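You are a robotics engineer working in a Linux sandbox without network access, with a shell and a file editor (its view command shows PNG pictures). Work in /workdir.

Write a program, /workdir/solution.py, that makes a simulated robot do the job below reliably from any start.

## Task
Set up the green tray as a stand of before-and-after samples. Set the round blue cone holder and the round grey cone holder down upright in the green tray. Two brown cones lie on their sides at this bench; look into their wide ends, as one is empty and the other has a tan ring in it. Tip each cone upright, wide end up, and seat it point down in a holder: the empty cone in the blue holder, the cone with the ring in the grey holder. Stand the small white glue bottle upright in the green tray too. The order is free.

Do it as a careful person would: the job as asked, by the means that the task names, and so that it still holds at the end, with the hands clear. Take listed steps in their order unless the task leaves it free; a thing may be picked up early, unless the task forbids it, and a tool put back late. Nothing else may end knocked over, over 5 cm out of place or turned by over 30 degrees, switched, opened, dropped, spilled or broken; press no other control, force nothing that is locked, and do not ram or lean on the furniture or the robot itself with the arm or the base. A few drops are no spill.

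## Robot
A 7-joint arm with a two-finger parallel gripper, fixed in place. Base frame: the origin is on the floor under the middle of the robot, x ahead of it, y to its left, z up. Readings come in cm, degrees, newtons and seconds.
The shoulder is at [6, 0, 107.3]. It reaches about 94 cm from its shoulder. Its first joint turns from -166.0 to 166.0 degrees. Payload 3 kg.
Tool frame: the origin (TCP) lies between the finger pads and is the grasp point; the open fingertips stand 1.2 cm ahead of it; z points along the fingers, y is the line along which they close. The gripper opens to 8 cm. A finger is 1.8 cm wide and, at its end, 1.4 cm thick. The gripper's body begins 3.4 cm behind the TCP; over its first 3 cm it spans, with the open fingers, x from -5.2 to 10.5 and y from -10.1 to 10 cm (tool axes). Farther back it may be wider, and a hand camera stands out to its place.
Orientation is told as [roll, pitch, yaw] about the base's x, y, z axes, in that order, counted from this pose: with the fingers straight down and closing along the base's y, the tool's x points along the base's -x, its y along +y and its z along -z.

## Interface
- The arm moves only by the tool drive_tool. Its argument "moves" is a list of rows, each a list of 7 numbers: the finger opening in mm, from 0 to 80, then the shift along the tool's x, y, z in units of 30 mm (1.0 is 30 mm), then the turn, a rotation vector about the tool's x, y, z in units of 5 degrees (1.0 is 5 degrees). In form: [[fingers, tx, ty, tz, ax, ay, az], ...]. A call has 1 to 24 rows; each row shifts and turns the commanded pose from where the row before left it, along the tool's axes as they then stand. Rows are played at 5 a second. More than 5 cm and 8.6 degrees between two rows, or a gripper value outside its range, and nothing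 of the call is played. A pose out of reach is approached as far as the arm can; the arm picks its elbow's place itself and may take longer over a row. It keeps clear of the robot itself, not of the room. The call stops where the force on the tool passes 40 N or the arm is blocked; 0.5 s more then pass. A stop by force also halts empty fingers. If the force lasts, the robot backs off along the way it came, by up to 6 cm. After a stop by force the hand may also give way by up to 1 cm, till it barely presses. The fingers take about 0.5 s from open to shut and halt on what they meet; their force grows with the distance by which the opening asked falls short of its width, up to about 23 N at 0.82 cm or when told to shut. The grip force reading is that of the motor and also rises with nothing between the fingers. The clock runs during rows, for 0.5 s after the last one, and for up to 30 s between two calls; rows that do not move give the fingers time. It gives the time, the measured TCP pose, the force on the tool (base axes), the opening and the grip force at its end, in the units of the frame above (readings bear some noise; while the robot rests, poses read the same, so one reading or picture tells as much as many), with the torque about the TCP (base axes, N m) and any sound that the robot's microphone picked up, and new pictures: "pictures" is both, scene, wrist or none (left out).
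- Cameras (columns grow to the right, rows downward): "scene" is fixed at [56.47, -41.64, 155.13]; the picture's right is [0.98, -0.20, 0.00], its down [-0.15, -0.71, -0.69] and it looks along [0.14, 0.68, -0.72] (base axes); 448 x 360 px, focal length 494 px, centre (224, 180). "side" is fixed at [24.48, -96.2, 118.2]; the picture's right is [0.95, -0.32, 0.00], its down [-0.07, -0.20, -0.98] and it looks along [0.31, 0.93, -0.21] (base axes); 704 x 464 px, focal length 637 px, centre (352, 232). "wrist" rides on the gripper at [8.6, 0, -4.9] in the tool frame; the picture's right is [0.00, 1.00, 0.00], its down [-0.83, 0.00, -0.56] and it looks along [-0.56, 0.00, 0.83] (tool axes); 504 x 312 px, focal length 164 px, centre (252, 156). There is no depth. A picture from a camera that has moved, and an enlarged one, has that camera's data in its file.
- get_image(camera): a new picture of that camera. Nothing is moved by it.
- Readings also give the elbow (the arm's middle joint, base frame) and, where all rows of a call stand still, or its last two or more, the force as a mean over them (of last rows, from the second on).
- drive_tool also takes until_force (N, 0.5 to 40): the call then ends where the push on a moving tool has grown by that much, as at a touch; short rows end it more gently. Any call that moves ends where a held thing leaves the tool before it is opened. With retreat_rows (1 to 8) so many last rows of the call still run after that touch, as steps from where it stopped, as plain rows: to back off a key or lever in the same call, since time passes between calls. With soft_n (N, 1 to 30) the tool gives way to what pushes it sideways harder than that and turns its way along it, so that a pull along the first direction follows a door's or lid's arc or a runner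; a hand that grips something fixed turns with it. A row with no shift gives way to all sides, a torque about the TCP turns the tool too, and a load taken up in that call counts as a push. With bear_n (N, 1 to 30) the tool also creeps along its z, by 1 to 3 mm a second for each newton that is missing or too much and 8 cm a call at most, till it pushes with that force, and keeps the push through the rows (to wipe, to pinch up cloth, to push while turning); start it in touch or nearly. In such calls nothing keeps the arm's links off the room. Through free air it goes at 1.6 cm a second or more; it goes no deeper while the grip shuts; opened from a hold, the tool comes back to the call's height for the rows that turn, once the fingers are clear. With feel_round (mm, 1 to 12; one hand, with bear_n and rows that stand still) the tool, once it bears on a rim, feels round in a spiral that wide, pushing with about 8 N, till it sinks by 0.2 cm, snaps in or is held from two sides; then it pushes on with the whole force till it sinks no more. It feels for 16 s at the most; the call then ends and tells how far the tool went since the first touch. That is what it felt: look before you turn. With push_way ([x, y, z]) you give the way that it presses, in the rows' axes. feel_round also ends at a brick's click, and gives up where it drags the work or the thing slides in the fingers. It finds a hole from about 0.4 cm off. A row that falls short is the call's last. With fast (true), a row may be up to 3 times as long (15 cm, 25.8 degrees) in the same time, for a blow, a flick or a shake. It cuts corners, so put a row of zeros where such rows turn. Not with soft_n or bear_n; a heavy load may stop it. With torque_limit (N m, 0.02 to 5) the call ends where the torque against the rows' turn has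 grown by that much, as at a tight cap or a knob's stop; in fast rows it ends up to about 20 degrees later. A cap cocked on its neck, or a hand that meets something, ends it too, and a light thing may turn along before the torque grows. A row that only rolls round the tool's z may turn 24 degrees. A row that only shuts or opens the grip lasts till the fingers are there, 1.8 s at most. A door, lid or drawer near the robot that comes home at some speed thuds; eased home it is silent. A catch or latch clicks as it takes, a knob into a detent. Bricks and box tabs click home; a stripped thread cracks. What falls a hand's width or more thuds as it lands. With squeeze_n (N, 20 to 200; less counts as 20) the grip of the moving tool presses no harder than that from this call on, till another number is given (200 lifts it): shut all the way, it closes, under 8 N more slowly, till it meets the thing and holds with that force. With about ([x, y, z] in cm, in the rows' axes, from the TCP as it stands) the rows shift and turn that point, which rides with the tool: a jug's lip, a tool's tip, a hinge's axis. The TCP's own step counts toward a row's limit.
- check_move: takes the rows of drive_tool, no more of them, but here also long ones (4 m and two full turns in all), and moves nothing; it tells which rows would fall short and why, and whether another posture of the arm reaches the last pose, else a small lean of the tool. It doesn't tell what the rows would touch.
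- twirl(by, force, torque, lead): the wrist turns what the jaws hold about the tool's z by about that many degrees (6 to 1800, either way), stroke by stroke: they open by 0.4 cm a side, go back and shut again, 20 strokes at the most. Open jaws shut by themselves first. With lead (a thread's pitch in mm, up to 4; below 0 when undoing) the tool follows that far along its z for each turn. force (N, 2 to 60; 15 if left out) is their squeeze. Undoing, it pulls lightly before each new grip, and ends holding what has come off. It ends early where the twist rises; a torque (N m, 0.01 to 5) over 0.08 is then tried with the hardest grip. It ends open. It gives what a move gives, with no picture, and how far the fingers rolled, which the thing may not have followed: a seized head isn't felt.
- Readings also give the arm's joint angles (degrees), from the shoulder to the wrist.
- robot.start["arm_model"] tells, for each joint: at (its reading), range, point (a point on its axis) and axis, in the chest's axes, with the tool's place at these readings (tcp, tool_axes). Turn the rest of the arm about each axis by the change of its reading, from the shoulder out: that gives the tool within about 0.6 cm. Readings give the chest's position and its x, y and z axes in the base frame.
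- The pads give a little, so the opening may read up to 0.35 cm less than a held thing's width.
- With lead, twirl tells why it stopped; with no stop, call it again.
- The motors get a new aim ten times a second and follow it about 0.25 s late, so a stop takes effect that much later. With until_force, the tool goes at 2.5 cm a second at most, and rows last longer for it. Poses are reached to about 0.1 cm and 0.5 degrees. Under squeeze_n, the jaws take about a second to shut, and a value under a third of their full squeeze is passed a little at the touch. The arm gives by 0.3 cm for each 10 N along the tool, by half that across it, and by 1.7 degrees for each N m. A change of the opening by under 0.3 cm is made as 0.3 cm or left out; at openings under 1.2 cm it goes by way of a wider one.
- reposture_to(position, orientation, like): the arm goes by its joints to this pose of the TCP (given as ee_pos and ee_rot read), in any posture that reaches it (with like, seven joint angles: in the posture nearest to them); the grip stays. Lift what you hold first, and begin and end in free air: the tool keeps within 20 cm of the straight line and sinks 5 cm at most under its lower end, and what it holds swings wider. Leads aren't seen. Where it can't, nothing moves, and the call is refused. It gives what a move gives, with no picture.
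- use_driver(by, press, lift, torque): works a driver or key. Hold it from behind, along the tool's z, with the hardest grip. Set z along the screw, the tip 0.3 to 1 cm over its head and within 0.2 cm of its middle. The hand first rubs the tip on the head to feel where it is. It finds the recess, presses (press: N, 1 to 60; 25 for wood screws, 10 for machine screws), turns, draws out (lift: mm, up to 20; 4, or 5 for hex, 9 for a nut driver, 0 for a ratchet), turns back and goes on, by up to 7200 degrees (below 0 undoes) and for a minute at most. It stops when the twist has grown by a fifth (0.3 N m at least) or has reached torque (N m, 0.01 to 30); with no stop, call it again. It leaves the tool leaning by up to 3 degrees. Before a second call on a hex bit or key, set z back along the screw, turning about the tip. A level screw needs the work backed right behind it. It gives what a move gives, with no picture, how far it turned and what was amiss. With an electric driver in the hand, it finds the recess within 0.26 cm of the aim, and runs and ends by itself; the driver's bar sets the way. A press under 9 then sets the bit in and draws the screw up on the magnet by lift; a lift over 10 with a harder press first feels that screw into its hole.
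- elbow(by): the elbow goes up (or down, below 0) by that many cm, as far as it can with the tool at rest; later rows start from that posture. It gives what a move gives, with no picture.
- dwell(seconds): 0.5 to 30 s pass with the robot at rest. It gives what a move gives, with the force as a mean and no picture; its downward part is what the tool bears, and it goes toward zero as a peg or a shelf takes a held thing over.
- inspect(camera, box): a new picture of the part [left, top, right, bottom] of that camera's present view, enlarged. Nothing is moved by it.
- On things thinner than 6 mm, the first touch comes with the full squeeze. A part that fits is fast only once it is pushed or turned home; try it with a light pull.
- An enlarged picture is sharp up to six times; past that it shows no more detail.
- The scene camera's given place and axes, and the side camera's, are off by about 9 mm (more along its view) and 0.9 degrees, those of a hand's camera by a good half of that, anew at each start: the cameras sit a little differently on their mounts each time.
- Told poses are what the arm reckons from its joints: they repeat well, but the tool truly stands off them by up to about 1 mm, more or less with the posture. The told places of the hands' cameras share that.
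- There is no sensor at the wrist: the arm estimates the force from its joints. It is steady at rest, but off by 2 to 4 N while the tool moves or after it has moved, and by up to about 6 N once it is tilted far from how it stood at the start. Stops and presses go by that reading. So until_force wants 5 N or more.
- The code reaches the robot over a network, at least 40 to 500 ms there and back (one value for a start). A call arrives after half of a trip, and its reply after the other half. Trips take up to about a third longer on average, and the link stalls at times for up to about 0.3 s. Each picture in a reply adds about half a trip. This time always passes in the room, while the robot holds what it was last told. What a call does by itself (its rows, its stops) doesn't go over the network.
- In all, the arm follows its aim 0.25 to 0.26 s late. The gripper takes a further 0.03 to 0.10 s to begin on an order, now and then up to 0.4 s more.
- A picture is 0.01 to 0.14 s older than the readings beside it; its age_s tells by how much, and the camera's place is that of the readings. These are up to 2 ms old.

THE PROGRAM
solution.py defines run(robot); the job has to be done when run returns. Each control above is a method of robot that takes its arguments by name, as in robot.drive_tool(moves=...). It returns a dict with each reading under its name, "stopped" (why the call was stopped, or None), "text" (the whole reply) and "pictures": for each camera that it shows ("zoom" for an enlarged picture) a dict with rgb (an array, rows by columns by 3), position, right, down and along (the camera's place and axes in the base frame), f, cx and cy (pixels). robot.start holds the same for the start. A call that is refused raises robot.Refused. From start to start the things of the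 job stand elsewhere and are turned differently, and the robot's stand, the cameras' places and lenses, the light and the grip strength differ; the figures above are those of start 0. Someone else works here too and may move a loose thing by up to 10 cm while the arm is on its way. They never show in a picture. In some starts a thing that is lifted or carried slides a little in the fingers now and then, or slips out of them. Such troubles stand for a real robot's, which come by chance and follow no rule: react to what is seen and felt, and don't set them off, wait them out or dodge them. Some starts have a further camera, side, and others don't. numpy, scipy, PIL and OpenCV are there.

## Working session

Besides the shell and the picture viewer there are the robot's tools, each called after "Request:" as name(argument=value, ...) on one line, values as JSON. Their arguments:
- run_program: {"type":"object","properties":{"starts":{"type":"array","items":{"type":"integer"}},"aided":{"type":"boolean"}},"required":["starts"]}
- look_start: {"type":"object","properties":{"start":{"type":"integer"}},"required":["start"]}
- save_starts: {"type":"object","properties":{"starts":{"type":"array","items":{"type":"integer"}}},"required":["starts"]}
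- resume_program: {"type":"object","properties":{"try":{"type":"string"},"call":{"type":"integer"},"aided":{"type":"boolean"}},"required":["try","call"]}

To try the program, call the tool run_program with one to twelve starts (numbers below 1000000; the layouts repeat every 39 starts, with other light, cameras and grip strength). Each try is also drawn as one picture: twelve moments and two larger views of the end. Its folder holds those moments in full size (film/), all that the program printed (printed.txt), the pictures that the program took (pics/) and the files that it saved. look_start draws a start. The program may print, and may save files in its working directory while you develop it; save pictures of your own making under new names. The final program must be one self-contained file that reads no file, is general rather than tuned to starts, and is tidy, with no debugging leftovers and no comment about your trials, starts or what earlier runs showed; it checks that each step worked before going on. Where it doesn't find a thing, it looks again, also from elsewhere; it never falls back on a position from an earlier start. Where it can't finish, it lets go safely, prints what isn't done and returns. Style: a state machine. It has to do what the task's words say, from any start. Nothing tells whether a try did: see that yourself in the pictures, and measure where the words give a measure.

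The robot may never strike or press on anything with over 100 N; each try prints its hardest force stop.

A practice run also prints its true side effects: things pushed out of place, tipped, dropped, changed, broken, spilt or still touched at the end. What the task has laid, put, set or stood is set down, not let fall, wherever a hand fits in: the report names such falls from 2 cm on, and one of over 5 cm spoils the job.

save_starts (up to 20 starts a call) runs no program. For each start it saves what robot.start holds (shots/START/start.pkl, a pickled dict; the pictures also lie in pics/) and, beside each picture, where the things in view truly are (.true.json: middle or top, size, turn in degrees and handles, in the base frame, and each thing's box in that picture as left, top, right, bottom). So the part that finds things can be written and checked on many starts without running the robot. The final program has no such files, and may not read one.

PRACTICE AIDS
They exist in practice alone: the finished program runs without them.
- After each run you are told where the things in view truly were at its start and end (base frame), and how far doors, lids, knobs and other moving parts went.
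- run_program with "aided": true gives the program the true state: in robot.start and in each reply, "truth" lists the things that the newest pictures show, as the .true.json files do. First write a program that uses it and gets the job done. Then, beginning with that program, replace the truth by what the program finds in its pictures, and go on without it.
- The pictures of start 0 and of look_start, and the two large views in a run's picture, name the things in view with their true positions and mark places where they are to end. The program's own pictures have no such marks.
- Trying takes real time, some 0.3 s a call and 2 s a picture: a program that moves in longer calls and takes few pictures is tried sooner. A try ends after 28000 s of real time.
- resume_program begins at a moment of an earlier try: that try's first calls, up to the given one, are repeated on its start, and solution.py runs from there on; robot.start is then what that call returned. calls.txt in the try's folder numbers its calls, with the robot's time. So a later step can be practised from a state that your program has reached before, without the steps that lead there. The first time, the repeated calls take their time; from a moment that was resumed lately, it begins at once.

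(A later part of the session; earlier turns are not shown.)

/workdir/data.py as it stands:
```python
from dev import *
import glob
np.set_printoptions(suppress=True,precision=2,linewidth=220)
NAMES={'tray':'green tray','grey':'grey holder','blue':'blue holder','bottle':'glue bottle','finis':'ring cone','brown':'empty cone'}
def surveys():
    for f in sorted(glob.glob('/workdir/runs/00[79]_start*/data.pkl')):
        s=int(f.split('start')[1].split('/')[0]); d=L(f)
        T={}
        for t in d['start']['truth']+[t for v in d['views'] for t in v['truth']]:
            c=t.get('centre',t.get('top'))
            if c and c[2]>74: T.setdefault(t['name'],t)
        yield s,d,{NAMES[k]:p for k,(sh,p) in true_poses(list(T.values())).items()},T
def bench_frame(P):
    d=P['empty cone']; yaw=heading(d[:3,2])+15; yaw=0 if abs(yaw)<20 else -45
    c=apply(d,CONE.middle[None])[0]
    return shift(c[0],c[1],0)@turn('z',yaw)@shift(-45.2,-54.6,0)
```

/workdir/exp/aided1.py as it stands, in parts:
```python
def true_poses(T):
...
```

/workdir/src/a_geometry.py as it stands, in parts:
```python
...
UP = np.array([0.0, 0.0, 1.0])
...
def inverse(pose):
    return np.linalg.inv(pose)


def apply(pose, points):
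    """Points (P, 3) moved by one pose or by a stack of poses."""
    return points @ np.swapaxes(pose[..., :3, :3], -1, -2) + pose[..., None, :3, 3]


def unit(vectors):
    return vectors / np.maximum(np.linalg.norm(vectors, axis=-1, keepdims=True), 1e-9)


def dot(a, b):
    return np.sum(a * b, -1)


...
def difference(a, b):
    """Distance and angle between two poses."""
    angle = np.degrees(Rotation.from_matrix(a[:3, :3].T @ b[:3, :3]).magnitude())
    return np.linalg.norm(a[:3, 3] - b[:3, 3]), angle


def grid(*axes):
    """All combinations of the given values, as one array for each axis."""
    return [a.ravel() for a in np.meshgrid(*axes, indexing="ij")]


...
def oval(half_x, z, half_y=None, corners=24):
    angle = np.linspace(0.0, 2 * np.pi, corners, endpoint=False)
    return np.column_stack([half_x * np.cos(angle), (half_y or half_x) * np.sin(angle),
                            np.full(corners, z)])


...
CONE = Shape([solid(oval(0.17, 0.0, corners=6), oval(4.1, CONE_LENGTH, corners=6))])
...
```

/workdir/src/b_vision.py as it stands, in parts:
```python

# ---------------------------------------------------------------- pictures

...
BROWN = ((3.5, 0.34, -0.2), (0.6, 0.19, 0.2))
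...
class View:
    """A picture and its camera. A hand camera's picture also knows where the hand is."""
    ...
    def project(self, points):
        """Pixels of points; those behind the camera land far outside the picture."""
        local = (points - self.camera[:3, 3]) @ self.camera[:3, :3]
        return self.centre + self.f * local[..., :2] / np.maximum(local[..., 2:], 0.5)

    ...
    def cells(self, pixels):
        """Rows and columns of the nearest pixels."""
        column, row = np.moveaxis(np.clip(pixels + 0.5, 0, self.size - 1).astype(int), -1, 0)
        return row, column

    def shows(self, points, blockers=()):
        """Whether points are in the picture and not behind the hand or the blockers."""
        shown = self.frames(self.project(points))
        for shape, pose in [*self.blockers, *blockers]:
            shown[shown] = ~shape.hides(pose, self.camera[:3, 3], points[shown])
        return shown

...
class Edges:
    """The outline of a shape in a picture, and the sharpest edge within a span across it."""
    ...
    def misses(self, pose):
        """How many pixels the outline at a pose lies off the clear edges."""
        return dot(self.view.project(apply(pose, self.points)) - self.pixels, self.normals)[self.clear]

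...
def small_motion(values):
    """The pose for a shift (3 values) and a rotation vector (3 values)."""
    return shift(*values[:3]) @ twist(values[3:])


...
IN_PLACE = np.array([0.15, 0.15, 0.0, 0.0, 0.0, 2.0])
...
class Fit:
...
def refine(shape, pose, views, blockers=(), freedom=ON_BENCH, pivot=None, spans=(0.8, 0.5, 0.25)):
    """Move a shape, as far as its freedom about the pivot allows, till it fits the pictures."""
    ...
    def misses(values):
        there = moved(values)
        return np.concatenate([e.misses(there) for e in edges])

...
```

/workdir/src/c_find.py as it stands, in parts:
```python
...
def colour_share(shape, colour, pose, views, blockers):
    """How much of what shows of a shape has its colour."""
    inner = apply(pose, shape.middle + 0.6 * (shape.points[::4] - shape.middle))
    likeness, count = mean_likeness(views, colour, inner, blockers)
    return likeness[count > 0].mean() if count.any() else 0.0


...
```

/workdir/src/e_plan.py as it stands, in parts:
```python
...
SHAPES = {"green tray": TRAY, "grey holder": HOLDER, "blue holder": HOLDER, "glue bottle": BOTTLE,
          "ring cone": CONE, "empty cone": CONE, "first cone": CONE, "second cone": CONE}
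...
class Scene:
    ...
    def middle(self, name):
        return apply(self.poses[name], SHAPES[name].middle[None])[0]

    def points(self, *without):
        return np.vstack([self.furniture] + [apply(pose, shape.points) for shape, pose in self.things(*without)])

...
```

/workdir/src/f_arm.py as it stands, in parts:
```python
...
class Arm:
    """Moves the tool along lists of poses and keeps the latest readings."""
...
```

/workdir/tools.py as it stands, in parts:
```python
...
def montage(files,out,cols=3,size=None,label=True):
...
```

Request:
run_program(starts=[0,1,2,3,4,5,6,8], aided=true)

```text
start 0: the program ran to its end; ended at 296 s after 161 calls; force stops 0; side effects: none; picture: runs/012_start0/film.png
truly, at the start (base frame, cm): cone holder middle [92.5, 20.8, 77.6], turned -44.0 degrees; green packing tray top [53.3, 32.1, 75.4], turned -47.0 degrees; cone holder middle [80.0, 23.6, 77.6], turned 64.0 degrees; brown cone middle [70.6, 6.6, 76.8], turned 30.0 degrees; blue cone holder top [92.5, 20.8, 75.5], turned -44.0 degrees; finished cone middle [44.3, 31.1, 77.2], turned 128.0 degrees; grey cone holder top [80.0, 23.6, 75.5], turned 64.0 degrees; glue bottle middle [96.2, 8.8, 80.4], turned 178.0 degrees
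truly, at the end (base frame, cm): cone holder middle [96.9, 15.4, 77.6], turned -49.0 degrees; green packing tray top [53.3, 32.1, 75.4], turned -47.0 degrees; cone holder middle [51.2, 22.6, 78.0], turned 25.0 degrees; brown cone middle [70.6, 6.6, 76.8], turned 30.0 degrees; blue cone holder top [96.9, 15.4, 75.5], turned -49.0 degrees; finished cone middle [51.2, 22.6, 80.8], turned 85.0 degrees; grey cone holder top [51.2, 22.6, 75.9], turned 25.0 degrees; glue bottle middle [53.2, 32.1, 80.8], turned 77.0 degrees; green packing tray middle [53.3, 32.1, 77.5], turned -47.0 degrees; black backpack middle [42.7, 62.8, 82.5], turned -45.0 degrees; tied cable coil middle [67.5, 61.9, 75.8], turned -105.0 degrees
truly, parts that move: drill feed lever turns from 0 (shut) to 75 (open) degrees: -0 at the start, -0 to -0 on the way, -0 at the end
Not in place: blue holder, empty cone

start 1: the program ran to its end; ended at 662 s after 372 calls; force stops 0; side effects: none; picture: runs/012_start1/film.png
truly, at the start (base frame, cm): cone holder middle [32.9, 81.1, 77.6], turned -172.0 degrees; green packing tray top [13.0, 71.0, 75.4], turned 0.0 degrees; cone holder middle [33.0, 61.0, 77.6], turned 0.0 degrees; brown cone middle [45.2, 59.6, 76.8], turned 75.0 degrees; blue cone holder top [32.9, 81.1, 75.5], turned -172.0 degrees; finished cone middle [7.6, 63.7, 77.2], turned 175.0 degrees; grey cone holder top [33.0, 61.0, 75.5], turned 0.0 degrees; glue bottle middle [50.5, 79.1, 80.4], turned -26.0 degrees; green packing tray middle [13.0, 71.0, 77.5], turned 0.0 degrees; backpack strap middle [-11.2, 53.6, 67.6]; black backpack middle [-14.2, 79.6, 82.5], turned 0.0 degrees
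truly, at the end (base frame, cm): cone holder middle [13.0, 62.5, 78.0], turned 141.0 degrees; green packing tray top [13.0, 71.0, 75.4], turned 0.0 degrees; cone holder middle [7.8, 78.8, 78.0], turned -26.0 degrees; brown cone middle [12.2, 75.3, 77.2], turned -74.0 degrees; blue cone holder top [13.0, 62.5, 75.9], turned 141.0 degrees; finished cone middle [7.8, 78.8, 80.8], turned -146.0 degrees; grey cone holder top [7.8, 78.8, 75.9], turned -26.0 degrees; glue bottle middle [50.5, 79.1, 80.4], turned -26.0 degrees; tan ring middle [74.0, 61.6, 77.1], turned -74.0 degrees; tan ring middle [74.6, 58.6, 75.8], turned 169.0 degrees; tan ring middle [73.6, 63.5, 77.5], turned -117.0 degrees
truly, parts that move: drill feed lever turns from 0 (shut) to 75 (open) degrees: -0 at the start, -0 to -0 on the way, -0 at the end; drill switch turns from -12 (shut) to 12 (open) degrees: -12 at the start, -12 to -12 on the way, -12 at the end; drill quill slides from 0 (shut) to 46 (open) mm: -0 at the start, -0 to -0 on the way, -0 at the end; drill chuck turns from 0 (shut) to 360 (open) degrees: 0 at the start, 0 to 0 on the way, 0 at the end
The ring cone is not to be found.
The empty cone slipped out of the fingers.
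The grey holder is not to be found.
Not in place: grey holder, ring cone, empty cone, glue bottle

start 2: the program ran to its end; ended at 461 s after 201 calls; force stops 0; side effects: none; picture: runs/012_start2/film.png
truly, at the start (base frame, cm): cone holder middle [37.1, 75.2, 77.6], turned 98.0 degrees; green packing tray top [13.0, 66.0, 75.4], turned 0.0 degrees; cone holder middle [33.0, 56.0, 77.6], turned 0.0 degrees; brown cone middle [45.2, 54.6, 76.8], turned 75.0 degrees; blue cone holder top [37.1, 75.2, 75.5], turned 98.0 degrees; finished cone middle [7.6, 58.7, 77.2], turned 175.0 degrees; grey cone holder top [33.0, 56.0, 75.5], turned 0.0 degrees; glue bottle middle [48.7, 64.5, 80.4], turned -42.0 degrees; black backpack middle [-14.2, 74.6, 82.5], turned 0.0 degrees; green packing tray middle [13.0, 66.0, 77.5], turned 0.0 degrees; backpack strap middle [-11.2, 48.6, 67.6]; drill quill middle [-42.0, 63.0, 102.0], slid to -0.0 (shut 0.0, open 4.6); drill chuck middle [-42.0, 63.0, 95.0], turned to 0.0 degrees (shut 0.0, open 360.0)
truly, at the end (base frame, cm): cone holder middle [18.6, 74.1, 78.0], turned 140.0 degrees; green packing tray top [13.0, 66.0, 75.4], turned 0.0 degrees; cone holder middle [19.0, 58.0, 78.0], turned 135.0 degrees; brown cone middle [18.6, 74.1, 80.8], turned 141.0 degrees; blue cone holder top [18.6, 74.1, 75.9], turned 140.0 degrees; finished cone middle [19.1, 58.0, 80.8], turned -105.0 degrees; grey cone holder top [19.0, 58.0, 75.9], turned 135.0 degrees; glue bottle middle [48.7, 64.5, 80.4], turned -42.0 degrees; green packing tray middle [13.0, 66.0, 77.5], turned 0.0 degrees; black backpack middle [-14.2, 74.6, 82.5], turned 0.0 degrees; tied cable coil middle [4.0, 91.5, 75.8], turned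 -60.0 degrees; orange box middle [10.0, 105.7, 117.0], turned 6.0 degrees; marker pen middle [-2.5, 104.2, 115.4], turned -4.0 degrees; blue label box middle [19.5, 106.5, 115.9], turned 6.0 degrees; marker pen middle [32.5, 103.8, 115.4], turned 3.0 degrees
truly, parts that move: drill quill slides from 0 (shut) to 46 (open) mm: -0 at the start, -0 to -0 on the way, -0 at the end; drill chuck turns from 0 (shut) to 360 (open) degrees: 0 at the start, 0 to 0 on the way, 0 at the end
The ring cone is not to be found.
Not in place: grey holder, ring cone, glue bottle

start 3: the program ran to its end; ended at 281 s after 151 calls; force stops 0; side effects: none; picture: runs/012_start3/film.png
truly, at the start (base frame, cm): cone holder middle [83.9, 21.8, 77.6], turned -107.0 degrees; green packing tray top [55.9, 37.5, 75.4], turned -45.0 degrees; cone holder middle [61.4, 16.5, 77.6], turned -32.0 degrees; brown cone middle [70.6, 6.6, 76.8], turned 30.0 degrees; blue cone holder top [83.9, 21.8, 75.5], turned -107.0 degrees; finished cone middle [46.9, 36.1, 77.2], turned 130.0 degrees; grey cone holder top [61.4, 16.5, 75.5], turned -32.0 degrees; glue bottle middle [93.5, 11.5, 80.4], turned 81.0 degrees; backpack strap middle [26.4, 42.3, 67.6]; backpack strap middle [20.3, 48.2, 64.6]; black backpack middle [42.7, 62.8, 82.5], turned -45.0 degrees; drill quill middle [14.8, 74.2, 102.0], slid to -0.0 (shut 0.0, open 4.6); drill chuck middle [14.8, 74.2, 95.0], turned to 0.0 degrees (shut 0.0, open 360.0); drill feed lever middle [23.6, 73.5, 111.5], turned to -0.0 degrees (shut 0.0, open 75.0); green packing tray middle [55.9, 37.5, 77.5], turned -45.0 degrees
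truly, at the end (base frame, cm): cone holder middle [59.5, 33.4, 78.0], turned -29.0 degrees; green packing tray top [55.9, 37.5, 75.4], turned -45.0 degrees; cone holder middle [57.7, 47.2, 78.0], turned -77.0 degrees; brown cone middle [59.5, 33.4, 80.8], turned 91.0 degrees; blue cone holder top [59.5, 33.4, 75.9], turned -29.0 degrees; finished cone middle [57.7, 47.2, 80.8], turned 163.0 degrees; grey cone holder top [57.7, 47.2, 75.9], turned -77.0 degrees; glue bottle middle [50.0, 31.8, 80.8], turned -67.0 degrees; tan ring middle [93.4, -10.7, 77.5], turned -162.0 degrees; tan ring middle [92.3, -12.3, 77.1], turned -119.0 degrees; tan ring middle [90.6, -14.9, 75.8], turned 124.0 degrees
truly, parts that move: drill quill slides from 0 (shut) to 46 (open) mm: -0 at the start, -0 to -0 on the way, -0 at the end; drill chuck turns from 0 (shut) to 360 (open) degrees: 0 at the start, 0 to 0 on the way, 0 at the end; drill feed lever turns from 0 (shut) to 75 (open) degrees: -0 at the start, -0 to -0 on the way, -0 at the end
The ring cone is not to be found.
Not in place: ring cone

start 4: the program ran to its end; ended at 427 s after 200 calls; force stops 0; side effects: none; picture: runs/012_start4/film.png
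truly, at the start (base frame, cm): cone holder middle [83.9, 33.6, 77.6], turned 0.0 degrees; green packing tray top [55.9, 37.5, 75.4], turned -45.0 degrees; cone holder middle [74.0, 23.8, 77.6], turned 149.0 degrees; brown cone middle [70.6, 6.6, 76.8], turned 30.0 degrees; blue cone holder top [83.9, 33.6, 75.5], turned 0.0 degrees; finished cone middle [46.9, 36.1, 77.2], turned 130.0 degrees; grey cone holder top [74.0, 23.8, 75.5], turned 149.0 degrees; glue bottle middle [95.9, 7.1, 80.4], turned 28.0 degrees
truly, at the end (base frame, cm): cone holder middle [61.5, 43.4, 78.0], turned 39.0 degrees; green packing tray top [55.9, 37.5, 75.4], turned -45.0 degrees; cone holder middle [54.3, 28.0, 78.0], turned 152.0 degrees; brown cone middle [70.6, 6.6, 76.8], turned 30.0 degrees; blue cone holder top [61.5, 43.4, 75.9], turned 39.0 degrees; finished cone middle [54.3, 28.0, 80.8], turned -148.0 degrees; grey cone holder top [54.3, 28.0, 75.9], turned 152.0 degrees; glue bottle middle [59.8, 33.7, 80.8], turned 19.0 degrees; green packing tray middle [55.9, 37.5, 77.5], turned -45.0 degrees; black backpack middle [42.7, 62.8, 82.5], turned -45.0 degrees; tied cable coil middle [67.5, 61.9, 75.8], turned -105.0 degrees; blue label box middle [89.1, 61.5, 115.9], turned -39.0 degrees; marker pen middle [96.4, 50.4, 115.4], turned -42.0 degrees; drill feed lever middle [23.6, 73.5, 111.5], turned to -0.0 degrees (shut 0.0, open 75.0)
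truly, parts that move: drill feed lever turns from 0 (shut) to 75 (open) degrees: -0 at the start, -0 to -0 on the way, -0 at the end
Not in place: empty cone

start 5: the program ran to its end; ended at 834 s after 432 calls; force stops 0; side effects: none; picture: runs/012_start5/film.png
truly, at the start (base frame, cm): cone holder middle [92.8, 22.0, 77.6], turned 95.0 degrees; green packing tray top [59.3, 41.6, 75.4], turned -46.0 degrees; cone holder middle [67.2, 23.1, 77.6], turned -46.0 degrees; brown cone middle [77.7, 13.7, 76.8], turned 30.0 degrees; blue cone holder top [92.8, 22.0, 75.5], turned 95.0 degrees; finished cone middle [50.2, 40.4, 77.2], turned 129.0 degrees; grey cone holder top [67.2, 23.1, 75.5], turned -46.0 degrees; glue bottle middle [90.2, 4.5, 80.4], turned 27.0 degrees; green packing tray middle [59.3, 41.6, 77.5], turned -46.0 degrees; backpack strap middle [33.5, 49.4, 67.6]; black backpack middle [49.8, 69.9, 82.5], turned -45.0 degrees; backpack strap middle [27.4, 55.3, 64.6]
truly, at the end (base frame, cm): cone holder middle [63.2, 37.6, 78.0], turned 33.0 degrees; green packing tray top [60.0, 41.2, 75.4], turned -47.0 degrees; cone holder middle [57.4, 31.8, 78.0], turned -89.0 degrees; brown cone middle [78.0, 13.8, 76.8], turned 30.0 degrees; blue cone holder top [63.2, 37.6, 75.9], turned 33.0 degrees; finished cone middle [50.9, 40.3, 77.2], turned 129.0 degrees; grey cone holder top [57.4, 31.8, 75.9], turned -89.0 degrees; glue bottle middle [65.8, 46.9, 80.8], turned 74.0 degrees; green packing tray middle [60.0, 41.2, 77.5], turned -47.0 degrees; black backpack middle [49.8, 69.9, 82.5], turned -45.0 degrees; tied cable coil middle [74.6, 68.9, 75.8], turned -105.0 degrees; marker pen middle [79.0, 82.5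, 115.4], turned -49.0 degrees
truly, parts that move: drill feed lever turns from 0 (shut) to 75 (open) degrees: -0 at the start, -0 to -0 on the way, -0 at the end; drill chuck turns from 0 (shut) to 360 (open) degrees: 0 at the start, 0 to 0 on the way, 0 at the end
The grey holder is not to be found.
Not in place: grey holder, ring cone, empty cone

start 6: the program ran to its end; ended at 437 s after 198 calls; force stops 0; side effects: none; picture: runs/012_start6/film.png
truly, at the start (base frame, cm): cone holder middle [55.6, 71.5, 77.6], turned 10.0 degrees; green packing tray top [17.9, 69.0, 75.4], turned 84.0 degrees; cone holder middle [43.3, 69.0, 77.6], turned 160.0 degrees; brown cone middle [45.2, 54.6, 76.8], turned 75.0 degrees; blue cone holder top [55.6, 71.5, 75.5], turned 10.0 degrees; finished cone middle [24.6, 62.9, 77.2], turned -101.0 degrees; grey cone holder top [43.3, 69.0, 75.5], turned 160.0 degrees; glue bottle middle [63.8, 51.1, 80.4], turned 0.0 degrees; green packing tray middle [17.9, 69.0, 77.5], turned 84.0 degrees
truly, at the end (base frame, cm): cone holder middle [25.3, 68.2, 78.0], turned 137.0 degrees; cone holder middle [9.0, 69.7, 78.0], turned -150.0 degrees; brown cone middle [25.3, 68.2, 80.8], turned 137.0 degrees; blue cone holder top [25.3, 68.2, 75.9], turned 137.0 degrees; finished cone middle [9.0, 69.7, 80.8], turned -150.0 degrees; grey cone holder top [9.0, 69.7, 75.9], turned -150.0 degrees; glue bottle middle [17.1, 68.9, 80.8], turned -170.0 degrees; green packing tray middle [17.9, 69.0, 77.5], turned 84.0 degrees; orange box middle [10.0, 105.7, 117.0], turned 6.0 degrees; black backpack middle [-14.2, 74.6, 82.5], turned 0.0 degrees; blue label box middle [19.5, 106.5, 115.9], turned 6.0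 degrees; tied cable coil middle [4.0, 91.5, 75.8], turned -60.0 degrees; marker pen middle [-2.5, 104.2, 115.4], turned -4.0 degrees; marker pen middle [32.5, 103.8, 115.4], turned 3.0 degrees; marker pen middle [32.8, 106.8, 115.4], turned 6.0 degrees
truly, parts that move: drill feed lever turns from 0 (shut) to 75 (open) degrees: -0 at the start, -0 to -0 on the way, -0 at the end
The ring cone is not to be found.
solution.py:778: RuntimeWarning: Mean of empty slice.
  found[key] = (cost + np.minimum(postures.strain[1:], 8.0).mean() + 0.02 * len(way) + 0.1 * height, way)
  ret = ret.dtype.type(ret / rcount)
The grey holder is not to be found.
Not in place: grey holder, ring cone

start 8: the program ran to its end; ended at 287 s after 148 calls; force stops 0; side effects: none; picture: runs/012_start8/film.png
truly, at the start (base frame, cm): cone holder middle [96.2, 13.6, 77.6], turned -27.0 degrees; green packing tray top [55.9, 37.5, 75.4], turned -45.0 degrees; cone holder middle [62.9, 16.3, 77.6], turned -45.0 degrees; brown cone middle [70.6, 6.6, 76.8], turned 30.0 degrees; blue cone holder top [96.2, 13.6, 75.5], turned -27.0 degrees; finished cone middle [46.9, 36.1, 77.2], turned 130.0 degrees; grey cone holder top [62.9, 16.3, 75.5], turned -45.0 degrees; glue bottle middle [87.0, -0.8, 80.4], turned 148.0 degrees
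truly, at the end (base frame, cm): cone holder middle [61.8, 43.4, 78.0], turned -83.0 degrees; green packing tray top [55.9, 37.5, 75.4], turned -45.0 degrees; cone holder middle [54.0, 27.8, 78.0], turned -90.0 degrees; brown cone middle [61.8, 43.4, 80.8], turned 157.0 degrees; blue cone holder top [61.8, 43.4, 75.9], turned -83.0 degrees; finished cone middle [54.0, 27.8, 80.8], turned -150.0 degrees; grey cone holder top [54.0, 27.8, 75.9], turned -90.0 degrees; glue bottle middle [87.0, -0.8, 80.4], turned 148.0 degrees; tan ring middle [93.4, -10.7, 77.5], turned -162.0 degrees; tan ring middle [92.3, -12.3, 77.1], turned -119.0 degrees; tan ring middle [90.6, -14.9, 75.8], turned 124.0 degrees; tan ring middle [97.2, -7.5, 77.3], turned 146.0 degrees; tan ring middle [97.7, -7.4, 75.8], turned -107.0 degrees; tan ring middle [101.9, -2.8, 78.4], turned 155.0 degrees; tan ring middle [104.2, -1.6, 81.0], turned 56.0 degrees
The ring cone is not to be found.
Not in place: ring cone, glue bottle
```

```bash
cd /workdir && cat > v/show.sh <<'E'
# compact view of a dev log
grep -v -E "^(grasp    -> CARRY|approach -> GRASP|carry    -> CARRY|      touch)" $1 | sed -E 's/ q \[.*//; s/ cpu=[0-9.]+//; s/  +/ /g' | cut -c1-${2:-150}
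E
for s in 0 4 8; do echo "== $s"; bash v/show.sh runs/012_start$s/dev.txt | awk '/^survey/{s=1} /^identify/{s=0;i=1;print;next} /^plan/{i=0} /^review/{i=1;print;next} /^search/{i=1;print;next} !(i&&/^ (green|grey|blue|glue|ring|empty) [a-z]+ \[/)'; done
```

```text
== 0
survey -> IDENTIFY t=23 pic=7 [-0.09 -0.37 -0.75 -0.1 -0.35 -0.5 ] 2953
 green tray [53.35 32.15 77.5 ] green err [0.05 0.05 0. ] yaw 0 tilt 0/None
 blue holder [92.62 20.8 77.6 ] blue err [ 0.12 -0. 0. ] yaw -9 tilt 0/0
 first cone [44.29 31.09 77.15] 
 second cone [70.67 6.68 76.75] 
 grey holder [80.11 23.63 77.6 ] grey err [0.11 0.03 0. ] yaw 1 tilt 0/0
 glue bottle [96.48 8.79 80.4 ] glue err [ 0.28 -0.01 0. ] yaw -4 tilt 0/0
 find first cone False
 track first cone GONE 
 find first cone True
 ring first cone 0.11475277
 find second cone False
 track second cone GONE 
 find second cone True
 ring second cone -0.592505
identify -> PLAN t=110 pic=15 [-0.09 -0.37 -0.75 -0.1 -0.35 -0.5 ] 2953
plan -> APPROACH t=110 pic=15 grey holder final=1 | r77.8 a18 z78.7 tilt0 to107 | r50.5 a26 z79.1 tilt0 to60
 slid 0.10 0.5
carry -> PLACE t=133 pic=18 grey err [-0.06 -0.09 0.03] yaw 1 tilt 0/0 op 5.21
place -> PLAN t=138 pic=19 grey err [-0.05 0.06 0. ] yaw 1 tilt 0/0 op 8.01
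plan -> APPROACH t=138 pic=19 ring cone final=1 | r53.8 a38 z79.8 tilt45 to158 | r49.4 a27 z85.9 tilt32 to-1
carry -> PLACE t=160 pic=22 ring err [-0.02 -0.02 0.12] yaw -0 tilt 0/0 op 7.00
place -> PLAN t=168 pic=23 ring err [-0.06 -0.08 -0.04] yaw -4 tilt 0/0 op 8.01
plan -> APPROACH t=168 pic=23 glue bottle final=0 | r90.5 a6 z82.0 tilt50 to-12 | r79.5 a11 z82.0 tilt50 to-2
 slid 0.38 3.5
carry -> PLACE t=190 pic=26 glue err [ 0.04 -0.01 0.23] yaw -14 tilt 0/4 op 1.50
place -> PLAN t=196 pic=27 glue err [0.22 0.03 0. ] yaw -5 tilt 0/0 op 8.01
plan -> APPROACH t=196 pic=27 glue bottle final=1 | r80.1 a11 z79.3 tilt40 to-3 | r57.4 a34 z79.7 tilt40 to-165
 check: would fall short: row 24 (row 24: joint 3, 7 at its end (1 is at the shoulder); short by 0.1 cm and 5.0 degrees; another posture of the arm re
 check: would fall short: row 24 (row 24: joint 3, 7 at its end (1 is at the shoulder); short by 3.4 cm and 2.0 degrees; another posture of the arm re
 check: would fall short: row 24 (row 24: joint 1, 3 at its end (1 is at the shoulder); short by 2.3 cm and 0.0 degrees; another posture of the arm re
 check: would fall short: row 22, 23, 24 (row 22: joint 3 at its end (1 is at the shoulder); short by 0.9 cm and 0.0 degrees; another posture of the a
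 check: would fall short: row 23, 24 (row 23: joint 3, 7 at its end (1 is at the shoulder); short by 1.3 cm and 1.0 degrees; another posture of the ar
 check: would fall short: row 24 (row 24: joint 3, 7 at its end (1 is at the shoulder); short by 5.9 cm and 1.0 degrees; another posture of the arm re
 check: would fall short: row 24 (row 24: joint 3, 7 at its end (1 is at the shoulder); short by 5.2 cm and 1.0 degrees; another posture of the arm re
 check: would fall short: row 24 (row 24: joint 3, 7 at its end (1 is at the shoulder); short by 5.8 cm and 1.0 degrees; another posture of the arm re
 travel FAILED r73.1 a11 z87.7 tilt40 to-3 from r70.5 a11 z88.8 tilt54 to-2
approach -> PLAN t=196 pic=27 glue err [0.22 0.03 0. ] yaw -5 tilt 0/0 op 8.01
plan -> APPROACH t=196 pic=27 glue bottle final=1 | r80.2 a11 z79.3 tilt32 to-33 | r57.4 a34 z79.7 tilt32 to180
 slid 0.25 0.4
carry -> PLACE t=227 pic=30 glue err [0.06 0.08 0.27] yaw 2 tilt 0/0 op 2.48
place -> PLAN t=232 pic=31 glue err [0.14 0.11 0. ] yaw 0 tilt 0/0 op 8.01
plan -> APPROACH t=232 pic=31 blue holder final=0 | r88.8 a14 z79.3 tilt44 to-6 | r78.2 a9 z79.3 tilt44 to-1
 slid 0.27 2.4
 check: would fall short: row 3, 4, 5, 6 (row 3: joint 3, 7 at its end (1 is at the shoulder); short by 1.3 cm and 1.0 degrees; another posture of the
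 check: would fall short: row 4, 5, 6, 7 (row 4: joint 3, 7 at its end (1 is at the shoulder); short by 1.2 cm and 1.0 degrees; another posture of the
 check: would fall short: row 6, 7, 8, 10 (row 6: joint 3, 7 at its end (1 is at the shoulder); short by 2.3 cm and 1.0 degrees; another posture of th
 check: would fall short: row 6, 7, 8, 9, 10, 11 (row 6: joint 3, 7 at its end (1 is at the shoulder); short by 1.9 cm and 1.0 degrees; another postur
 check: would fall short: row 7, 8, 9, 11 (row 7: joint 3, 7 at its end (1 is at the shoulder); short by 2.0 cm and 1.0 degrees; another posture of th
 check: would fall short: row 7, 8, 9, 10, 11, 12 (row 7: joint 3, 7 at its end (1 is at the shoulder); short by 1.0 cm and 1.0 degrees; another postu
 check: would fall short: row 10, 11, 13, 15 (row 10: joint 3, 7 at its end (1 is at the shoulder); short by 2.3 cm and 1.0 degrees; another posture o
 check: would fall short: row 7, 8, 9, 10, 12, 16, 17, 18, 19, 20 (row 7: joint 3, 7 at its end (1 is at the shoulder); short by 2.0 cm and 1.0 degree
 travel FAILED r78.1 a9 z80.6 tilt43 to1 from r88.6 a14 z80.2 tilt44 to-6
carry -> PLACE t=255 pic=33 blue err [ 0.02 -0.01 0.29] yaw 3 tilt 1/0 op 5.21
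place -> PLAN t=260 pic=34 blue err [ 0.03 -0.07 0. ] yaw 1 tilt 0/0 op 8.01
plan -> APPROACH t=260 pic=34 blue holder final=0 | r88.9 a14 z79.1 tilt34 to-2 | r76.5 a13 z79.1 tilt34 to-2
 check: would fall short: row 1, 2 (row 1: joint 3, 7 at its end (1 is at the shoulder); short by 2.6 cm and 1.0 degrees; another posture of the arm r
 check: would fall short: row 1, 2, 3, 4, 5 (row 1: joint 3, 7 at its end (1 is at the shoulder); short by 3.1 cm and 1.0 degrees; another posture of 
 check: would fall short: row 3 (row 3: joint 3, 7 at its end (1 is at the shoulder); short by 2.5 cm and 1.0 degrees; another posture of the arm reac
 check: would fall short: row 3, 4, 5 (row 3: joint 3, 7 at its end (1 is at the shoulder); short by 5.9 cm and 1.0 degrees; another posture of the ar
 find blue holder True
 track blue holder MOVED blue err [ 0.3 -0.04 0. ] yaw 7 tilt 0/0
grasp -> PLAN t=285 pic=36 op 8.01
plan -> REVIEW t=285 pic=36 
 track empty cone HIDDEN empty err [-0.04 0.15 -0.05] yaw -0 tilt 71/71
 track blue holder HIDDEN blue err [ 0.3 -0.04 0. ] yaw 7 tilt 0/0
review -> PLAN t=296 pic=38 [-0.09 -0.37 -0.75 -0.1 -0.35 -0.5 ] 2953
plan -> LEAVE t=296 pic=38 
leave -> None t=296 pic=38 
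== 4
survey -> IDENTIFY t=25 pic=7 [ 0.8 -0.64 0.15 -0.05 0.03 0.18] 2964
 green tray [55.8 37.56 77.5 ] green err [-0.1 0.06 0. ] yaw -0 tilt 0/None
 blue holder [83.95 33.59 77.6 ] blue err [ 0.05 -0.01 0. ] yaw 1 tilt 0/0
 first cone [46.83 36.18 77.15] 
 second cone [70.58 6.7 76.75] 
 grey holder [74. 23.83 77.6 ] grey err [0. 0.03 0. ] yaw 4 tilt 0/0
 glue bottle [96. 6.94 80.4 ] glue err [ 0.1 -0.16 0. ] yaw 10 tilt 0/0
 find first cone False
 track first cone GONE 
 find first cone True
 ring first cone 0.1491158
 ring second cone -0.3556757
identify -> PLAN t=92 pic=12 [ 0.8 -0.64 0.15 -0.05 0.03 0.18] 2964
plan -> APPROACH t=92 pic=12 grey holder final=1 | r72.1 a19 z78.7 tilt0 to74 | r55.4 a30 z79.1 tilt0 to60
 slid 0.13 0.4
carry -> PLACE t=115 pic=15 grey err [-0.12 -0.05 0.02] yaw -3 tilt 0/1 op 5.18
place -> PLAN t=120 pic=16 grey err [ 0.01 -0.1 0. ] yaw 2 tilt 0/0 op 7.97
plan -> APPROACH t=120 pic=16 ring cone final=1 | r59.0 a41 z79.8 tilt39 to148 | r56.3 a29 z85.9 tilt40 to126
 slid 0.22 0.6
carry -> PLACE t=144 pic=19 ring err [ 0.05 -0.15 -0.14] yaw 1 tilt 0/0 op 6.96
place -> PLAN t=152 pic=20 ring err [ 0.03 -0.03 -0.02] yaw 1 tilt 0/1 op 7.97
plan -> APPROACH t=152 pic=20 glue bottle final=0 | r89.9 a4 z82.0 tilt40 to-12 | r76.3 a12 z82.0 tilt40 to-4
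 slid 0.82 4.1
carry -> PLACE t=177 pic=23 glue err [ 0.17 0.15 -0.17] yaw 11 tilt 0/0 op 1.49
place -> PLAN t=183 pic=24 glue err [-0.12 0.01 0. ] yaw -10 tilt 0/0 op 7.99
plan -> APPROACH t=183 pic=24 glue bottle final=1 | r76.5 a12 z79.3 tilt32 to-89 | r62.6 a37 z79.7 tilt32 to-165
 slid 0.46 6.5
 slid 0.71 5.0
carry -> PLACE t=209 pic=27 glue err [-0.17 -0.27 0.3 ] yaw -2 tilt 5/7 op 2.93
place -> PLAN t=215 pic=28 glue err [ 0.02 -0.08 0. ] yaw 1 tilt 0/0 op 7.99
plan -> APPROACH t=215 pic=28 blue holder final=1 | r84.8 a23 z78.9 tilt24 to-7 | r70.4 a38 z79.3 tilt24 to15
 slid 0.15 0.5
carry -> PLACE t=240 pic=31 blue err [ 0.14 -0.08 -0.01] yaw -0 tilt 0/0 op 5.78
place -> PLAN t=246 pic=32 blue err [0.08 0.05 0. ] yaw -1 tilt 0/0 op 7.99
plan -> APPROACH t=246 pic=32 empty cone final=1 | r66.5 a2 z79.4 tilt51 to107 | r71.1 a37 z85.9 tilt24 to121
 travel FAILED r69.5 a-5 z86.3 tilt51 to114 from r66.2 a37 z89.3 tilt23 to18
approach -> PLAN t=246 pic=32 empty err [-0.21 -0.04 -0.05] yaw 4 tilt 71/71 op 7.99
plan -> APPROACH t=246 pic=32 empty cone final=1 | r66.5 a2 z79.4 tilt45 to100 | r70.0 a37 z85.9 tilt32 to61
 find empty cone False
 track empty cone GONE empty err [-0.21 -0.04 -0.05] yaw 4 tilt 71/71
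approach -> PLAN t=252 pic=33 empty err [-0.21 -0.04 -0.05] yaw 4 tilt 71/71 op 7.99
plan -> SEARCH t=252 pic=33 empty cone final=1 | r66.5 a2 z79.4 tilt45 to100 | r70.0 a37 z85.9 tilt32 to61
 find empty cone True
search -> PLAN t=266 pic=35 [ 0.8 -0.64 0.15 -0.05 0.03 0.18] 2964
plan -> APPROACH t=266 pic=35 empty cone final=1 | r66.3 a2 z79.4 tilt45 to96 | r70.0 a37 z85.9 tilt32 to61
 find empty cone False
 track empty cone GONE empty err [-0.03 0.14 -0.05] yaw -0 tilt 71/71
approach -> PLAN t=278 pic=36 empty err [-0.03 0.14 -0.05] yaw -0 tilt 71/71 op 7.99
plan -> SEARCH t=278 pic=36 empty cone final=1 | r66.3 a2 z79.4 tilt45 to96 | r70.0 a37 z85.9 tilt32 to61
 find empty cone True
search -> PLAN t=290 pic=38 [ 0.8 -0.64 0.15 -0.05 0.03 0.18] 2964
plan -> APPROACH t=290 pic=38 empty cone final=1 | r66.3 a2 z79.4 tilt45 to96 | r70.0 a37 z85.9 tilt32 to61
 find empty cone False
 track empty cone GONE empty err [-0.02 0.13 -0.05] yaw -0 tilt 71/71
approach -> PLAN t=302 pic=39 empty err [-0.02 0.13 -0.05] yaw -0 tilt 71/71 op 7.99
plan -> SEARCH t=302 pic=39 empty cone final=1 | r66.3 a2 z79.4 tilt45 to96 | r70.0 a37 z85.9 tilt32 to61
 find empty cone True
search -> PLAN t=315 pic=41 [ 0.8 -0.64 0.15 -0.05 0.03 0.18] 2964
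plan -> APPROACH t=315 pic=41 empty cone final=1 | r66.3 a2 z79.4 tilt45 to96 | r70.0 a37 z85.9 tilt32 to61
 find empty cone False
 track empty cone GONE empty err [-0.03 0.13 -0.05] yaw 0 tilt 71/71
approach -> PLAN t=327 pic=42 empty err [-0.03 0.13 -0.05] yaw 0 tilt 71/71 op 7.99
plan -> SEARCH t=327 pic=42 empty cone final=1 | r66.3 a2 z79.4 tilt45 to96 | r70.0 a37 z85.9 tilt32 to61
 find empty cone True
search -> PLAN t=340 pic=44 [ 0.8 -0.64 0.15 -0.05 0.03 0.18] 2964
plan -> APPROACH t=340 pic=44 empty cone final=1 | r66.3 a2 z79.4 tilt45 to96 | r70.0 a37 z85.9 tilt32 to61
 find empty cone False
 track empty cone GONE empty err [-0.01 0.14 -0.05] yaw -0 tilt 71/71
approach -> PLAN t=351 pic=45 empty err [-0.01 0.14 -0.05] yaw -0 tilt 71/71 op 7.99
plan -> SEARCH t=351 pic=45 empty cone final=1 | r66.3 a2 z79.4 tilt45 to96 | r70.0 a37 z85.9 tilt32 to61
 find empty cone True
search -> PLAN t=364 pic=47 [ 0.8 -0.64 0.15 -0.05 0.03 0.18] 2964
plan -> APPROACH t=364 pic=47 empty cone final=1 | r66.3 a2 z79.4 tilt45 to96 | r70.0 a37 z85.9 tilt32 to61
 find empty cone False
 track empty cone GONE empty err [-0.02 0.13 -0.05] yaw -0 tilt 71/71
approach -> PLAN t=377 pic=48 empty err [-0.02 0.13 -0.05] yaw -0 tilt 71/71 op 7.99
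plan -> SEARCH t=377 pic=48 empty cone final=1 | r66.3 a2 z79.4 tilt45 to96 | r70.0 a37 z85.9 tilt32 to61
 find empty cone True
search -> PLAN t=390 pic=50 [ 0.8 -0.64 0.15 -0.05 0.03 0.18] 2964
plan -> APPROACH t=390 pic=50 empty cone final=1 | r66.3 a2 z79.4 tilt45 to96 | r70.0 a37 z85.9 tilt32 to61
 find empty cone False
 track empty cone GONE empty err [-0.03 0.14 -0.05] yaw -0 tilt 71/71
approach -> PLAN t=402 pic=51 empty err [-0.03 0.14 -0.05] yaw -0 tilt 71/71 op 7.99
plan -> SEARCH t=402 pic=51 empty cone final=1 | r66.3 a2 z79.4 tilt45 to96 | r70.0 a37 z85.9 tilt32 to61
 find empty cone True
search -> PLAN t=414 pic=53 [ 0.8 -0.64 0.15 -0.05 0.03 0.18] 2964
plan -> REVIEW t=414 pic=53 
 track empty cone HIDDEN empty err [-0.02 0.14 -0.05] yaw -0 tilt 71/71
review -> PLAN t=426 pic=55 [ 0.8 -0.64 0.15 -0.05 0.03 0.18] 2964
plan -> LEAVE t=426 pic=55 
leave -> None t=426 pic=55 
== 8
survey -> IDENTIFY t=23 pic=7 [ 0.12 0.08 -0.37 -0.51 0.62 0.74] 2737
 green tray [55.86 37.47 77.5 ] green err [-0.04 -0.03 0. ] yaw -0 tilt 0/None
 blue holder [96.22 13.47 77.6 ] blue err [ 0.02 -0.13 0. ] yaw -3 tilt 0/0
 first cone [46.87 36.1 77.15] 
 second cone [70.59 6.64 76.75] 
 grey holder [62.93 16.22 77.6 ] grey err [ 0.03 -0.08 0. ] yaw 0 tilt 0/0
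 glue bottle [-10.54 97.93 80.4 ] glue err [-97.54 98.73 0. ] yaw -19 tilt 0/0
 ring first cone 0.14961195
 find second cone False
 track second cone GONE 
 find second cone True
 ring second cone -0.6593847
identify -> PLAN t=92 pic=12 [ 0.12 0.08 -0.37 -0.51 0.62 0.74] 2737
plan -> APPROACH t=92 pic=12 grey holder final=1 | r59.2 a16 z78.7 tilt0 to119 | r55.4 a30 z79.1 tilt0 to60
carry -> PLACE t=113 pic=15 grey err [-0.03 -0.14 0.02] yaw -1 tilt 0/0 op 5.18
place -> PLAN t=118 pic=16 grey err [-0.07 -0.04 0. ] yaw 0 tilt 0/0 op 7.98
plan -> APPROACH t=118 pic=16 ring cone final=1 | r59.0 a41 z79.8 tilt34 to140 | r56.0 a29 z85.8 tilt48 to121
carry -> PLACE t=140 pic=19 ring err [ 0.18 -0.05 -0.1 ] yaw -0 tilt 0/0 op 6.99
place -> PLAN t=147 pic=20 ring err [ 0.11 -0.12 -0.04] yaw -2 tilt 0/0 op 7.98
plan -> APPROACH t=147 pic=20 blue holder final=0 | r90.2 a9 z79.9 tilt50 to-9 | r78.3 a17 z79.9 tilt50 to-78
carry -> PLACE t=170 pic=23 blue err [-0.03 -0.01 0.05] yaw -0 tilt 0/0 op 5.95
place -> PLAN t=175 pic=24 blue err [ 0.02 -0.01 0. ] yaw -1 tilt 0/0 op 7.95
plan -> APPROACH t=175 pic=24 blue holder final=1 | r78.5 a17 z78.7 tilt0 to13 | r70.5 a38 z79.1 tilt0 to0
carry -> PLACE t=199 pic=27 blue err [-0.03 -0.08 0.05] yaw 2 tilt 0/1 op 5.19
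place -> PLAN t=204 pic=28 blue err [ 0.01 -0. 0. ] yaw 2 tilt 0/0 op 7.99
plan -> APPROACH t=204 pic=28 empty cone final=1 | r66.4 a2 z79.4 tilt51 to103 | r70.0 a37 z85.9 tilt24 to61
carry -> PLACE t=230 pic=31 empty err [-0.03 0. -0.02] yaw -0 tilt 0/1 op 6.96
place -> PLAN t=238 pic=32 empty err [-0.07 -0.13 -0.05] yaw 2 tilt 0/0 op 7.97
plan -> REVIEW t=238 pic=32 
 find ring cone False
 track ring cone GONE ring err [ 0.11 -0.12 -0.04] yaw -2 tilt 0/0
 track glue bottle HIDDEN glue err [-97.54 98.73 0. ] yaw -19 tilt 0/0
review -> PLAN t=247 pic=34 [ 0.12 0.08 -0.37 -0.51 0.62 0.74] 2737
plan -> SEARCH t=247 pic=34 
 find ring cone False
 find ring cone False
 find ring cone False
search -> PLAN t=287 pic=44 [ 0.12 0.08 -0.37 -0.51 0.62 0.74] 2737
plan -> LEAVE t=287 pic=44 
leave -> None t=287 pic=44 
```

```bash
cd /workdir && cat > v/lg.py <<'E'
import sys; sys.path.insert(0,'/workdir')
from data import *
from functools import lru_cache
@lru_cache(4)
def RUN(r):
    d=L('/workdir/runs/%s_start%s/data.pkl'%tuple(r.split(':')))
    d['mount']=inverse(Arm(type('R',(),dict(start=d['start']))).pose)@View(d['start']['pictures']['wrist']).told
    return d
def VIEW(r,k):
    d=RUN(r); e=d['log'][k]; v=View(e['pic'],d['mount'],e['opening']); v.camera=v.told@small_motion(e['error'] if e['state']!='survey' else d['log'][7]['error']); return v
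def TRUE(r,k): return {NAMES[n]:p for n,(sh,p) in true_poses([t for t in RUN(r)['log'][k]['truth'] if t.get('centre',t.get('top',[0,0,0]))[2]>74]).items()}
def edges_im(v,shape,pose,others=(),k=3,half=70,span=0.25):
    e=Edges(v,shape,pose,span,others); im=cv2.resize(v.rgb[:,:,::-1],None,fx=k,fy=k,interpolation=cv2.INTER_CUBIC)
    im=(255*(im/255.)**0.7).astype(np.uint8)
    P=v.project(apply(pose,e.points)); m=dot(P-e.pixels,e.normals) if len(P) else []
    for p,c,mm in zip(P,e.clear,m): cv2.circle(im,tuple(np.round((p+0.5)*k-0.5).astype(int)),2,(0,255,0) if c and abs(mm)<max(1,0.1*e.scale) else (0,0,255) if c else (255,0,0),-1)
    c=(v.project(apply(pose,shape.middle[None])[0])*k).astype(int); h=half*k
    im=cv2.copyMakeBorder(im,h,h,h,h,0); c=np.clip(c,0,v.size*k)
    return im[c[1]:c[1]+2*h,c[0]:c[0]+2*h]
E
cat > v/c2.py <<'E'
from lg import *
ims=[]
for r,k,n in [('012:0',7,'first cone'),('012:0',11,'second cone'),('012:4',7,'first cone'),('012:4',32,'empty cone'),('012:8',8,'second cone'),('012:8',32,'ring cone'),('012:8',33,'ring cone'),('012:8',33,'empty cone')]:
    v=VIEW(r,k); P=RUN(r)['log'][k]['poses']; o=[(SHAPES[m],p) for m,p in P.items() if m!=n]
    f=refine(CONE,P[n],[v],o); cs=colour_share(CONE,BROWN,f.pose,[v],o)
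    print(r,k,n,'support %.2f share %.2f colour %.2f grain %.2f'%(f.support,f.share,cs,v.grain),difference(f.pose,P[n]))
    ims.append(edges_im(v,CONE,P[n],o,3,60))
montage(ims,'/workdir/pics/m.png',4)
E
cd v && python c2.py
```

```text
012:0 7 first cone support 0.29 share 1.00 colour 0.44 grain 0.08 (np.float64(2.0678473145961918), np.float64(13.64803634498908))
012:0 11 second cone support 0.77 share 1.00 colour 0.18 grain 0.11 (np.float64(0.47814976235166967), np.float64(2.8470460837637193))
012:4 7 first cone support 0.50 share 1.00 colour 0.58 grain 0.09 (np.float64(2.2427482957848888), np.float64(13.374683677909683))
012:4 32 empty cone support 0.58 share 1.00 colour 0.29 grain 0.10 (np.float64(0.29092868872293953), np.float64(1.9677597002495972))
012:8 8 second cone support 0.75 share 1.00 colour 0.37 grain 0.11 (np.float64(0.3152267141288346), np.float64(2.0631228166569198))
012:8 32 ring cone support 0.49 share 1.00 colour 0.48 grain 0.12 (np.float64(0.13956821950039827), np.float64(1.9000318598229033))
012:8 33 ring cone support 0.87 share 0.77 colour 0.68 grain 0.11 (np.float64(0.2951150999609866), np.float64(2.470003578026389))
012:8 33 empty cone support 0.86 share 1.00 colour 0.79 grain 0.11 (np.float64(0.19513748538160222), np.float64(1.7978084823074585))
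```

View /workdir/pics/m.png

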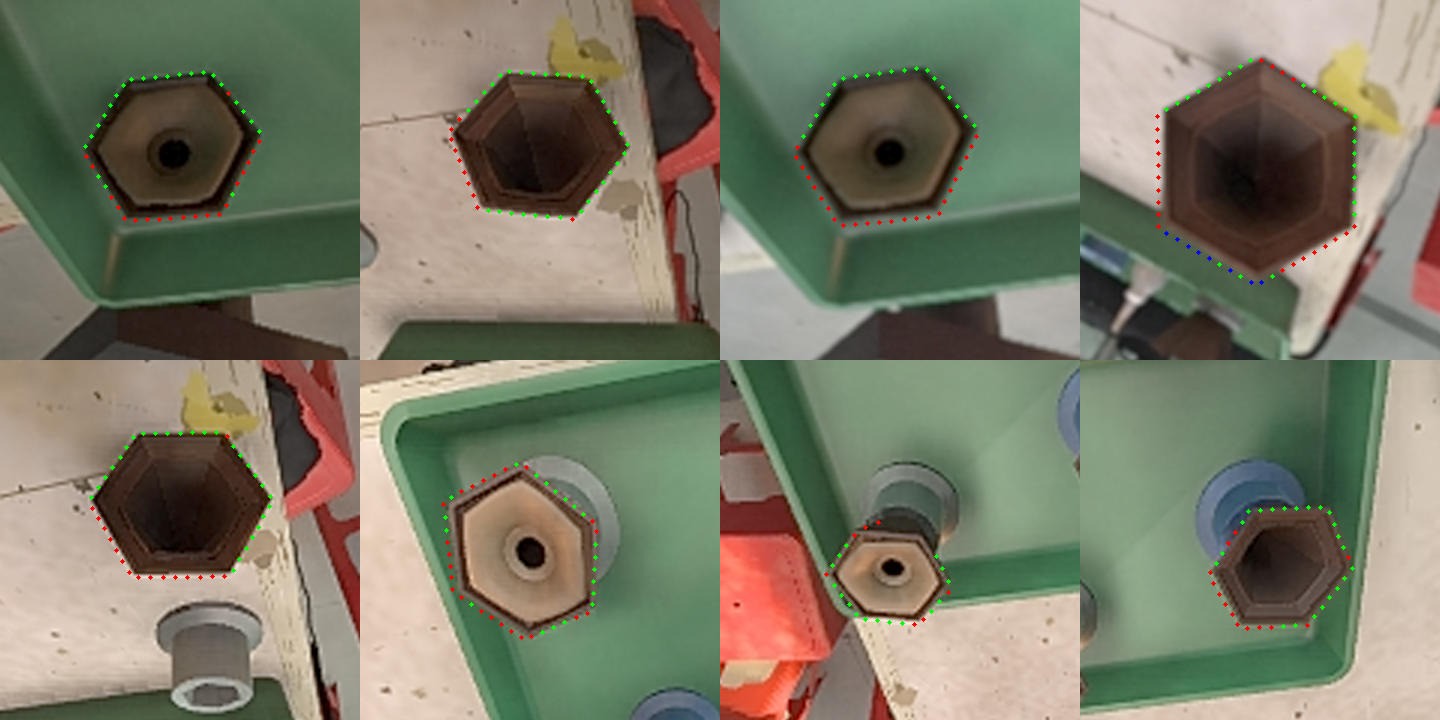

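```bash
cd /workdir/v && cat > c3.py <<'E'
from lg import *
S={k:[] for k in('out','ring','empty','rim','around')}; M={'mouth':[],'flank':[]}
for s in (0,1,2,3,4,5,6,8):
    r='012:%d'%s; d=RUN(r)
    for k,e in enumerate(d['log']):
        if k%2 and k>12: continue
        T=TRUE(r,k); v=None
        for n in('ring cone','empty cone'):
            if n not in T or (e['opening']<7.6 and e['move'] and e['move']['name']==n): continue
            v=v or VIEW(r,k); p=T[n]; o=[(SHAPES[m],q) for m,q in T.items() if m!=n]; c=apply(p,CONE.middle[None])[0]
            if np.linalg.norm(v.camera[:3,3]-c)>40 or not v.shows(c[None],o)[0]: continue
            eye=apply(inverse(p),v.camera[None,:3,3])[0]
            def add(key,pts):
                w=apply(p,pts); w=w[v.shows(w,o)]
                if len(w): S[key].append(v.colours[v.cells(v.project(w))])
            if unit(eye-9.9*UP)[2]>0.3:
                add(n.split()[0],np.vstack([oval(x,9.8,corners=12) for x in(0.6,1.2,1.8,2.4,2.9)])); 
                h=oval(3.85,9.9,corners=6); add('rim',(h+np.roll(h,1,0))/2)
            for z in(4,6,8):
                h=oval(0.17+0.397*z,z,corners=6); m=(h+np.roll(h,1,0))/2; nrm=unit(m*[1,1,0])*np.cos(.33)-np.sin(.33)*UP
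                add('out',m[dot(unit(eye-m),nrm)>0.3])
            f=refine(CONE,p,[v],o,IN_PLACE*2,spans=(0.35,0.25)); E=Edges(v,CONE,f.pose,0.3,o)
            if E.clear.sum()>15 and E.scale>6:
                m=E.misses(f.pose)/E.scale; z=E.points[E.clear][:,2]
                M['mouth']+=list(m[z>9.85]); M['flank']+=list(m[z<9.5])
for k,v in M.items(): print(k,len(v),np.percentile(v,[10,25,50,75,90]))
for k,v in S.items():
    if v: v=np.vstack(v); print(k,len(v),np.percentile(v,[3,15,50,85,97],axis=0).T.tolist().__repr__() and np.percentile(v,[3,15,50,85,97],axis=0).T.round(2).ravel())
import matplotlib; matplotlib.use('Agg'); import matplotlib.pyplot as P
f,a=P.subplots(2,4,figsize=(15,7))
for i,k in enumerate(('out','ring','empty','rim')):
    v=np.vstack(S[k]); a[0,i].plot(v[:,0],v[:,1],',' if len(v)>3000 else '.',ms=2); a[1,i].plot(v[:,0],v[:,2],',' if len(v)>3000 else '.',ms=2); a[0,i].set_title(k)
    for j in(0,1): a[j,i].set_xlim(0.5,5.6); a[j,i].set_ylim(-1,1.1); a[j,i].grid()
P.tight_layout(); P.savefig('/workdir/pics/m.png',dpi=80)
E
python c3.py
```

```text
mouth 4239 [-0.01  0.01  0.06  0.13  0.24]
flank 2915 [-0.01  0.    0.02  0.05  0.13]
out 1048 [ 2.39  3.02  3.46  3.75  4.03  0.1   0.24  0.34  0.45  0.55 -0.39 -0.27 -0.16 -0.07 -0.01]
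ring 5309 [ 1.46  3.19  3.7   4.2   4.56  0.06  0.17  0.25  0.34  0.44 -0.56 -0.43 -0.32 -0.24 -0.17]
empty 3203 [ 1.7   2.24  3.04  3.61  4.05 -0.07  0.29  0.46  0.63  0.81 -0.48 -0.35 -0.24 -0.12 -0.02]
rim 842 [ 2.64  3.04  3.58  4.11  4.68 -0.25 -0.05  0.22  0.39  0.59 -0.54 -0.4  -0.25 -0.13 -0.06]Traceback (most recent call last):
  File "/workdir/v/c3.py", line 29, in <module>
    import matplotlib; matplotlib.use('Agg'); import matplotlib.pyplot as P
    ^^^^^^^^^^^^^^^^^
ModuleNotFoundError: No module named 'matplotlib'
```

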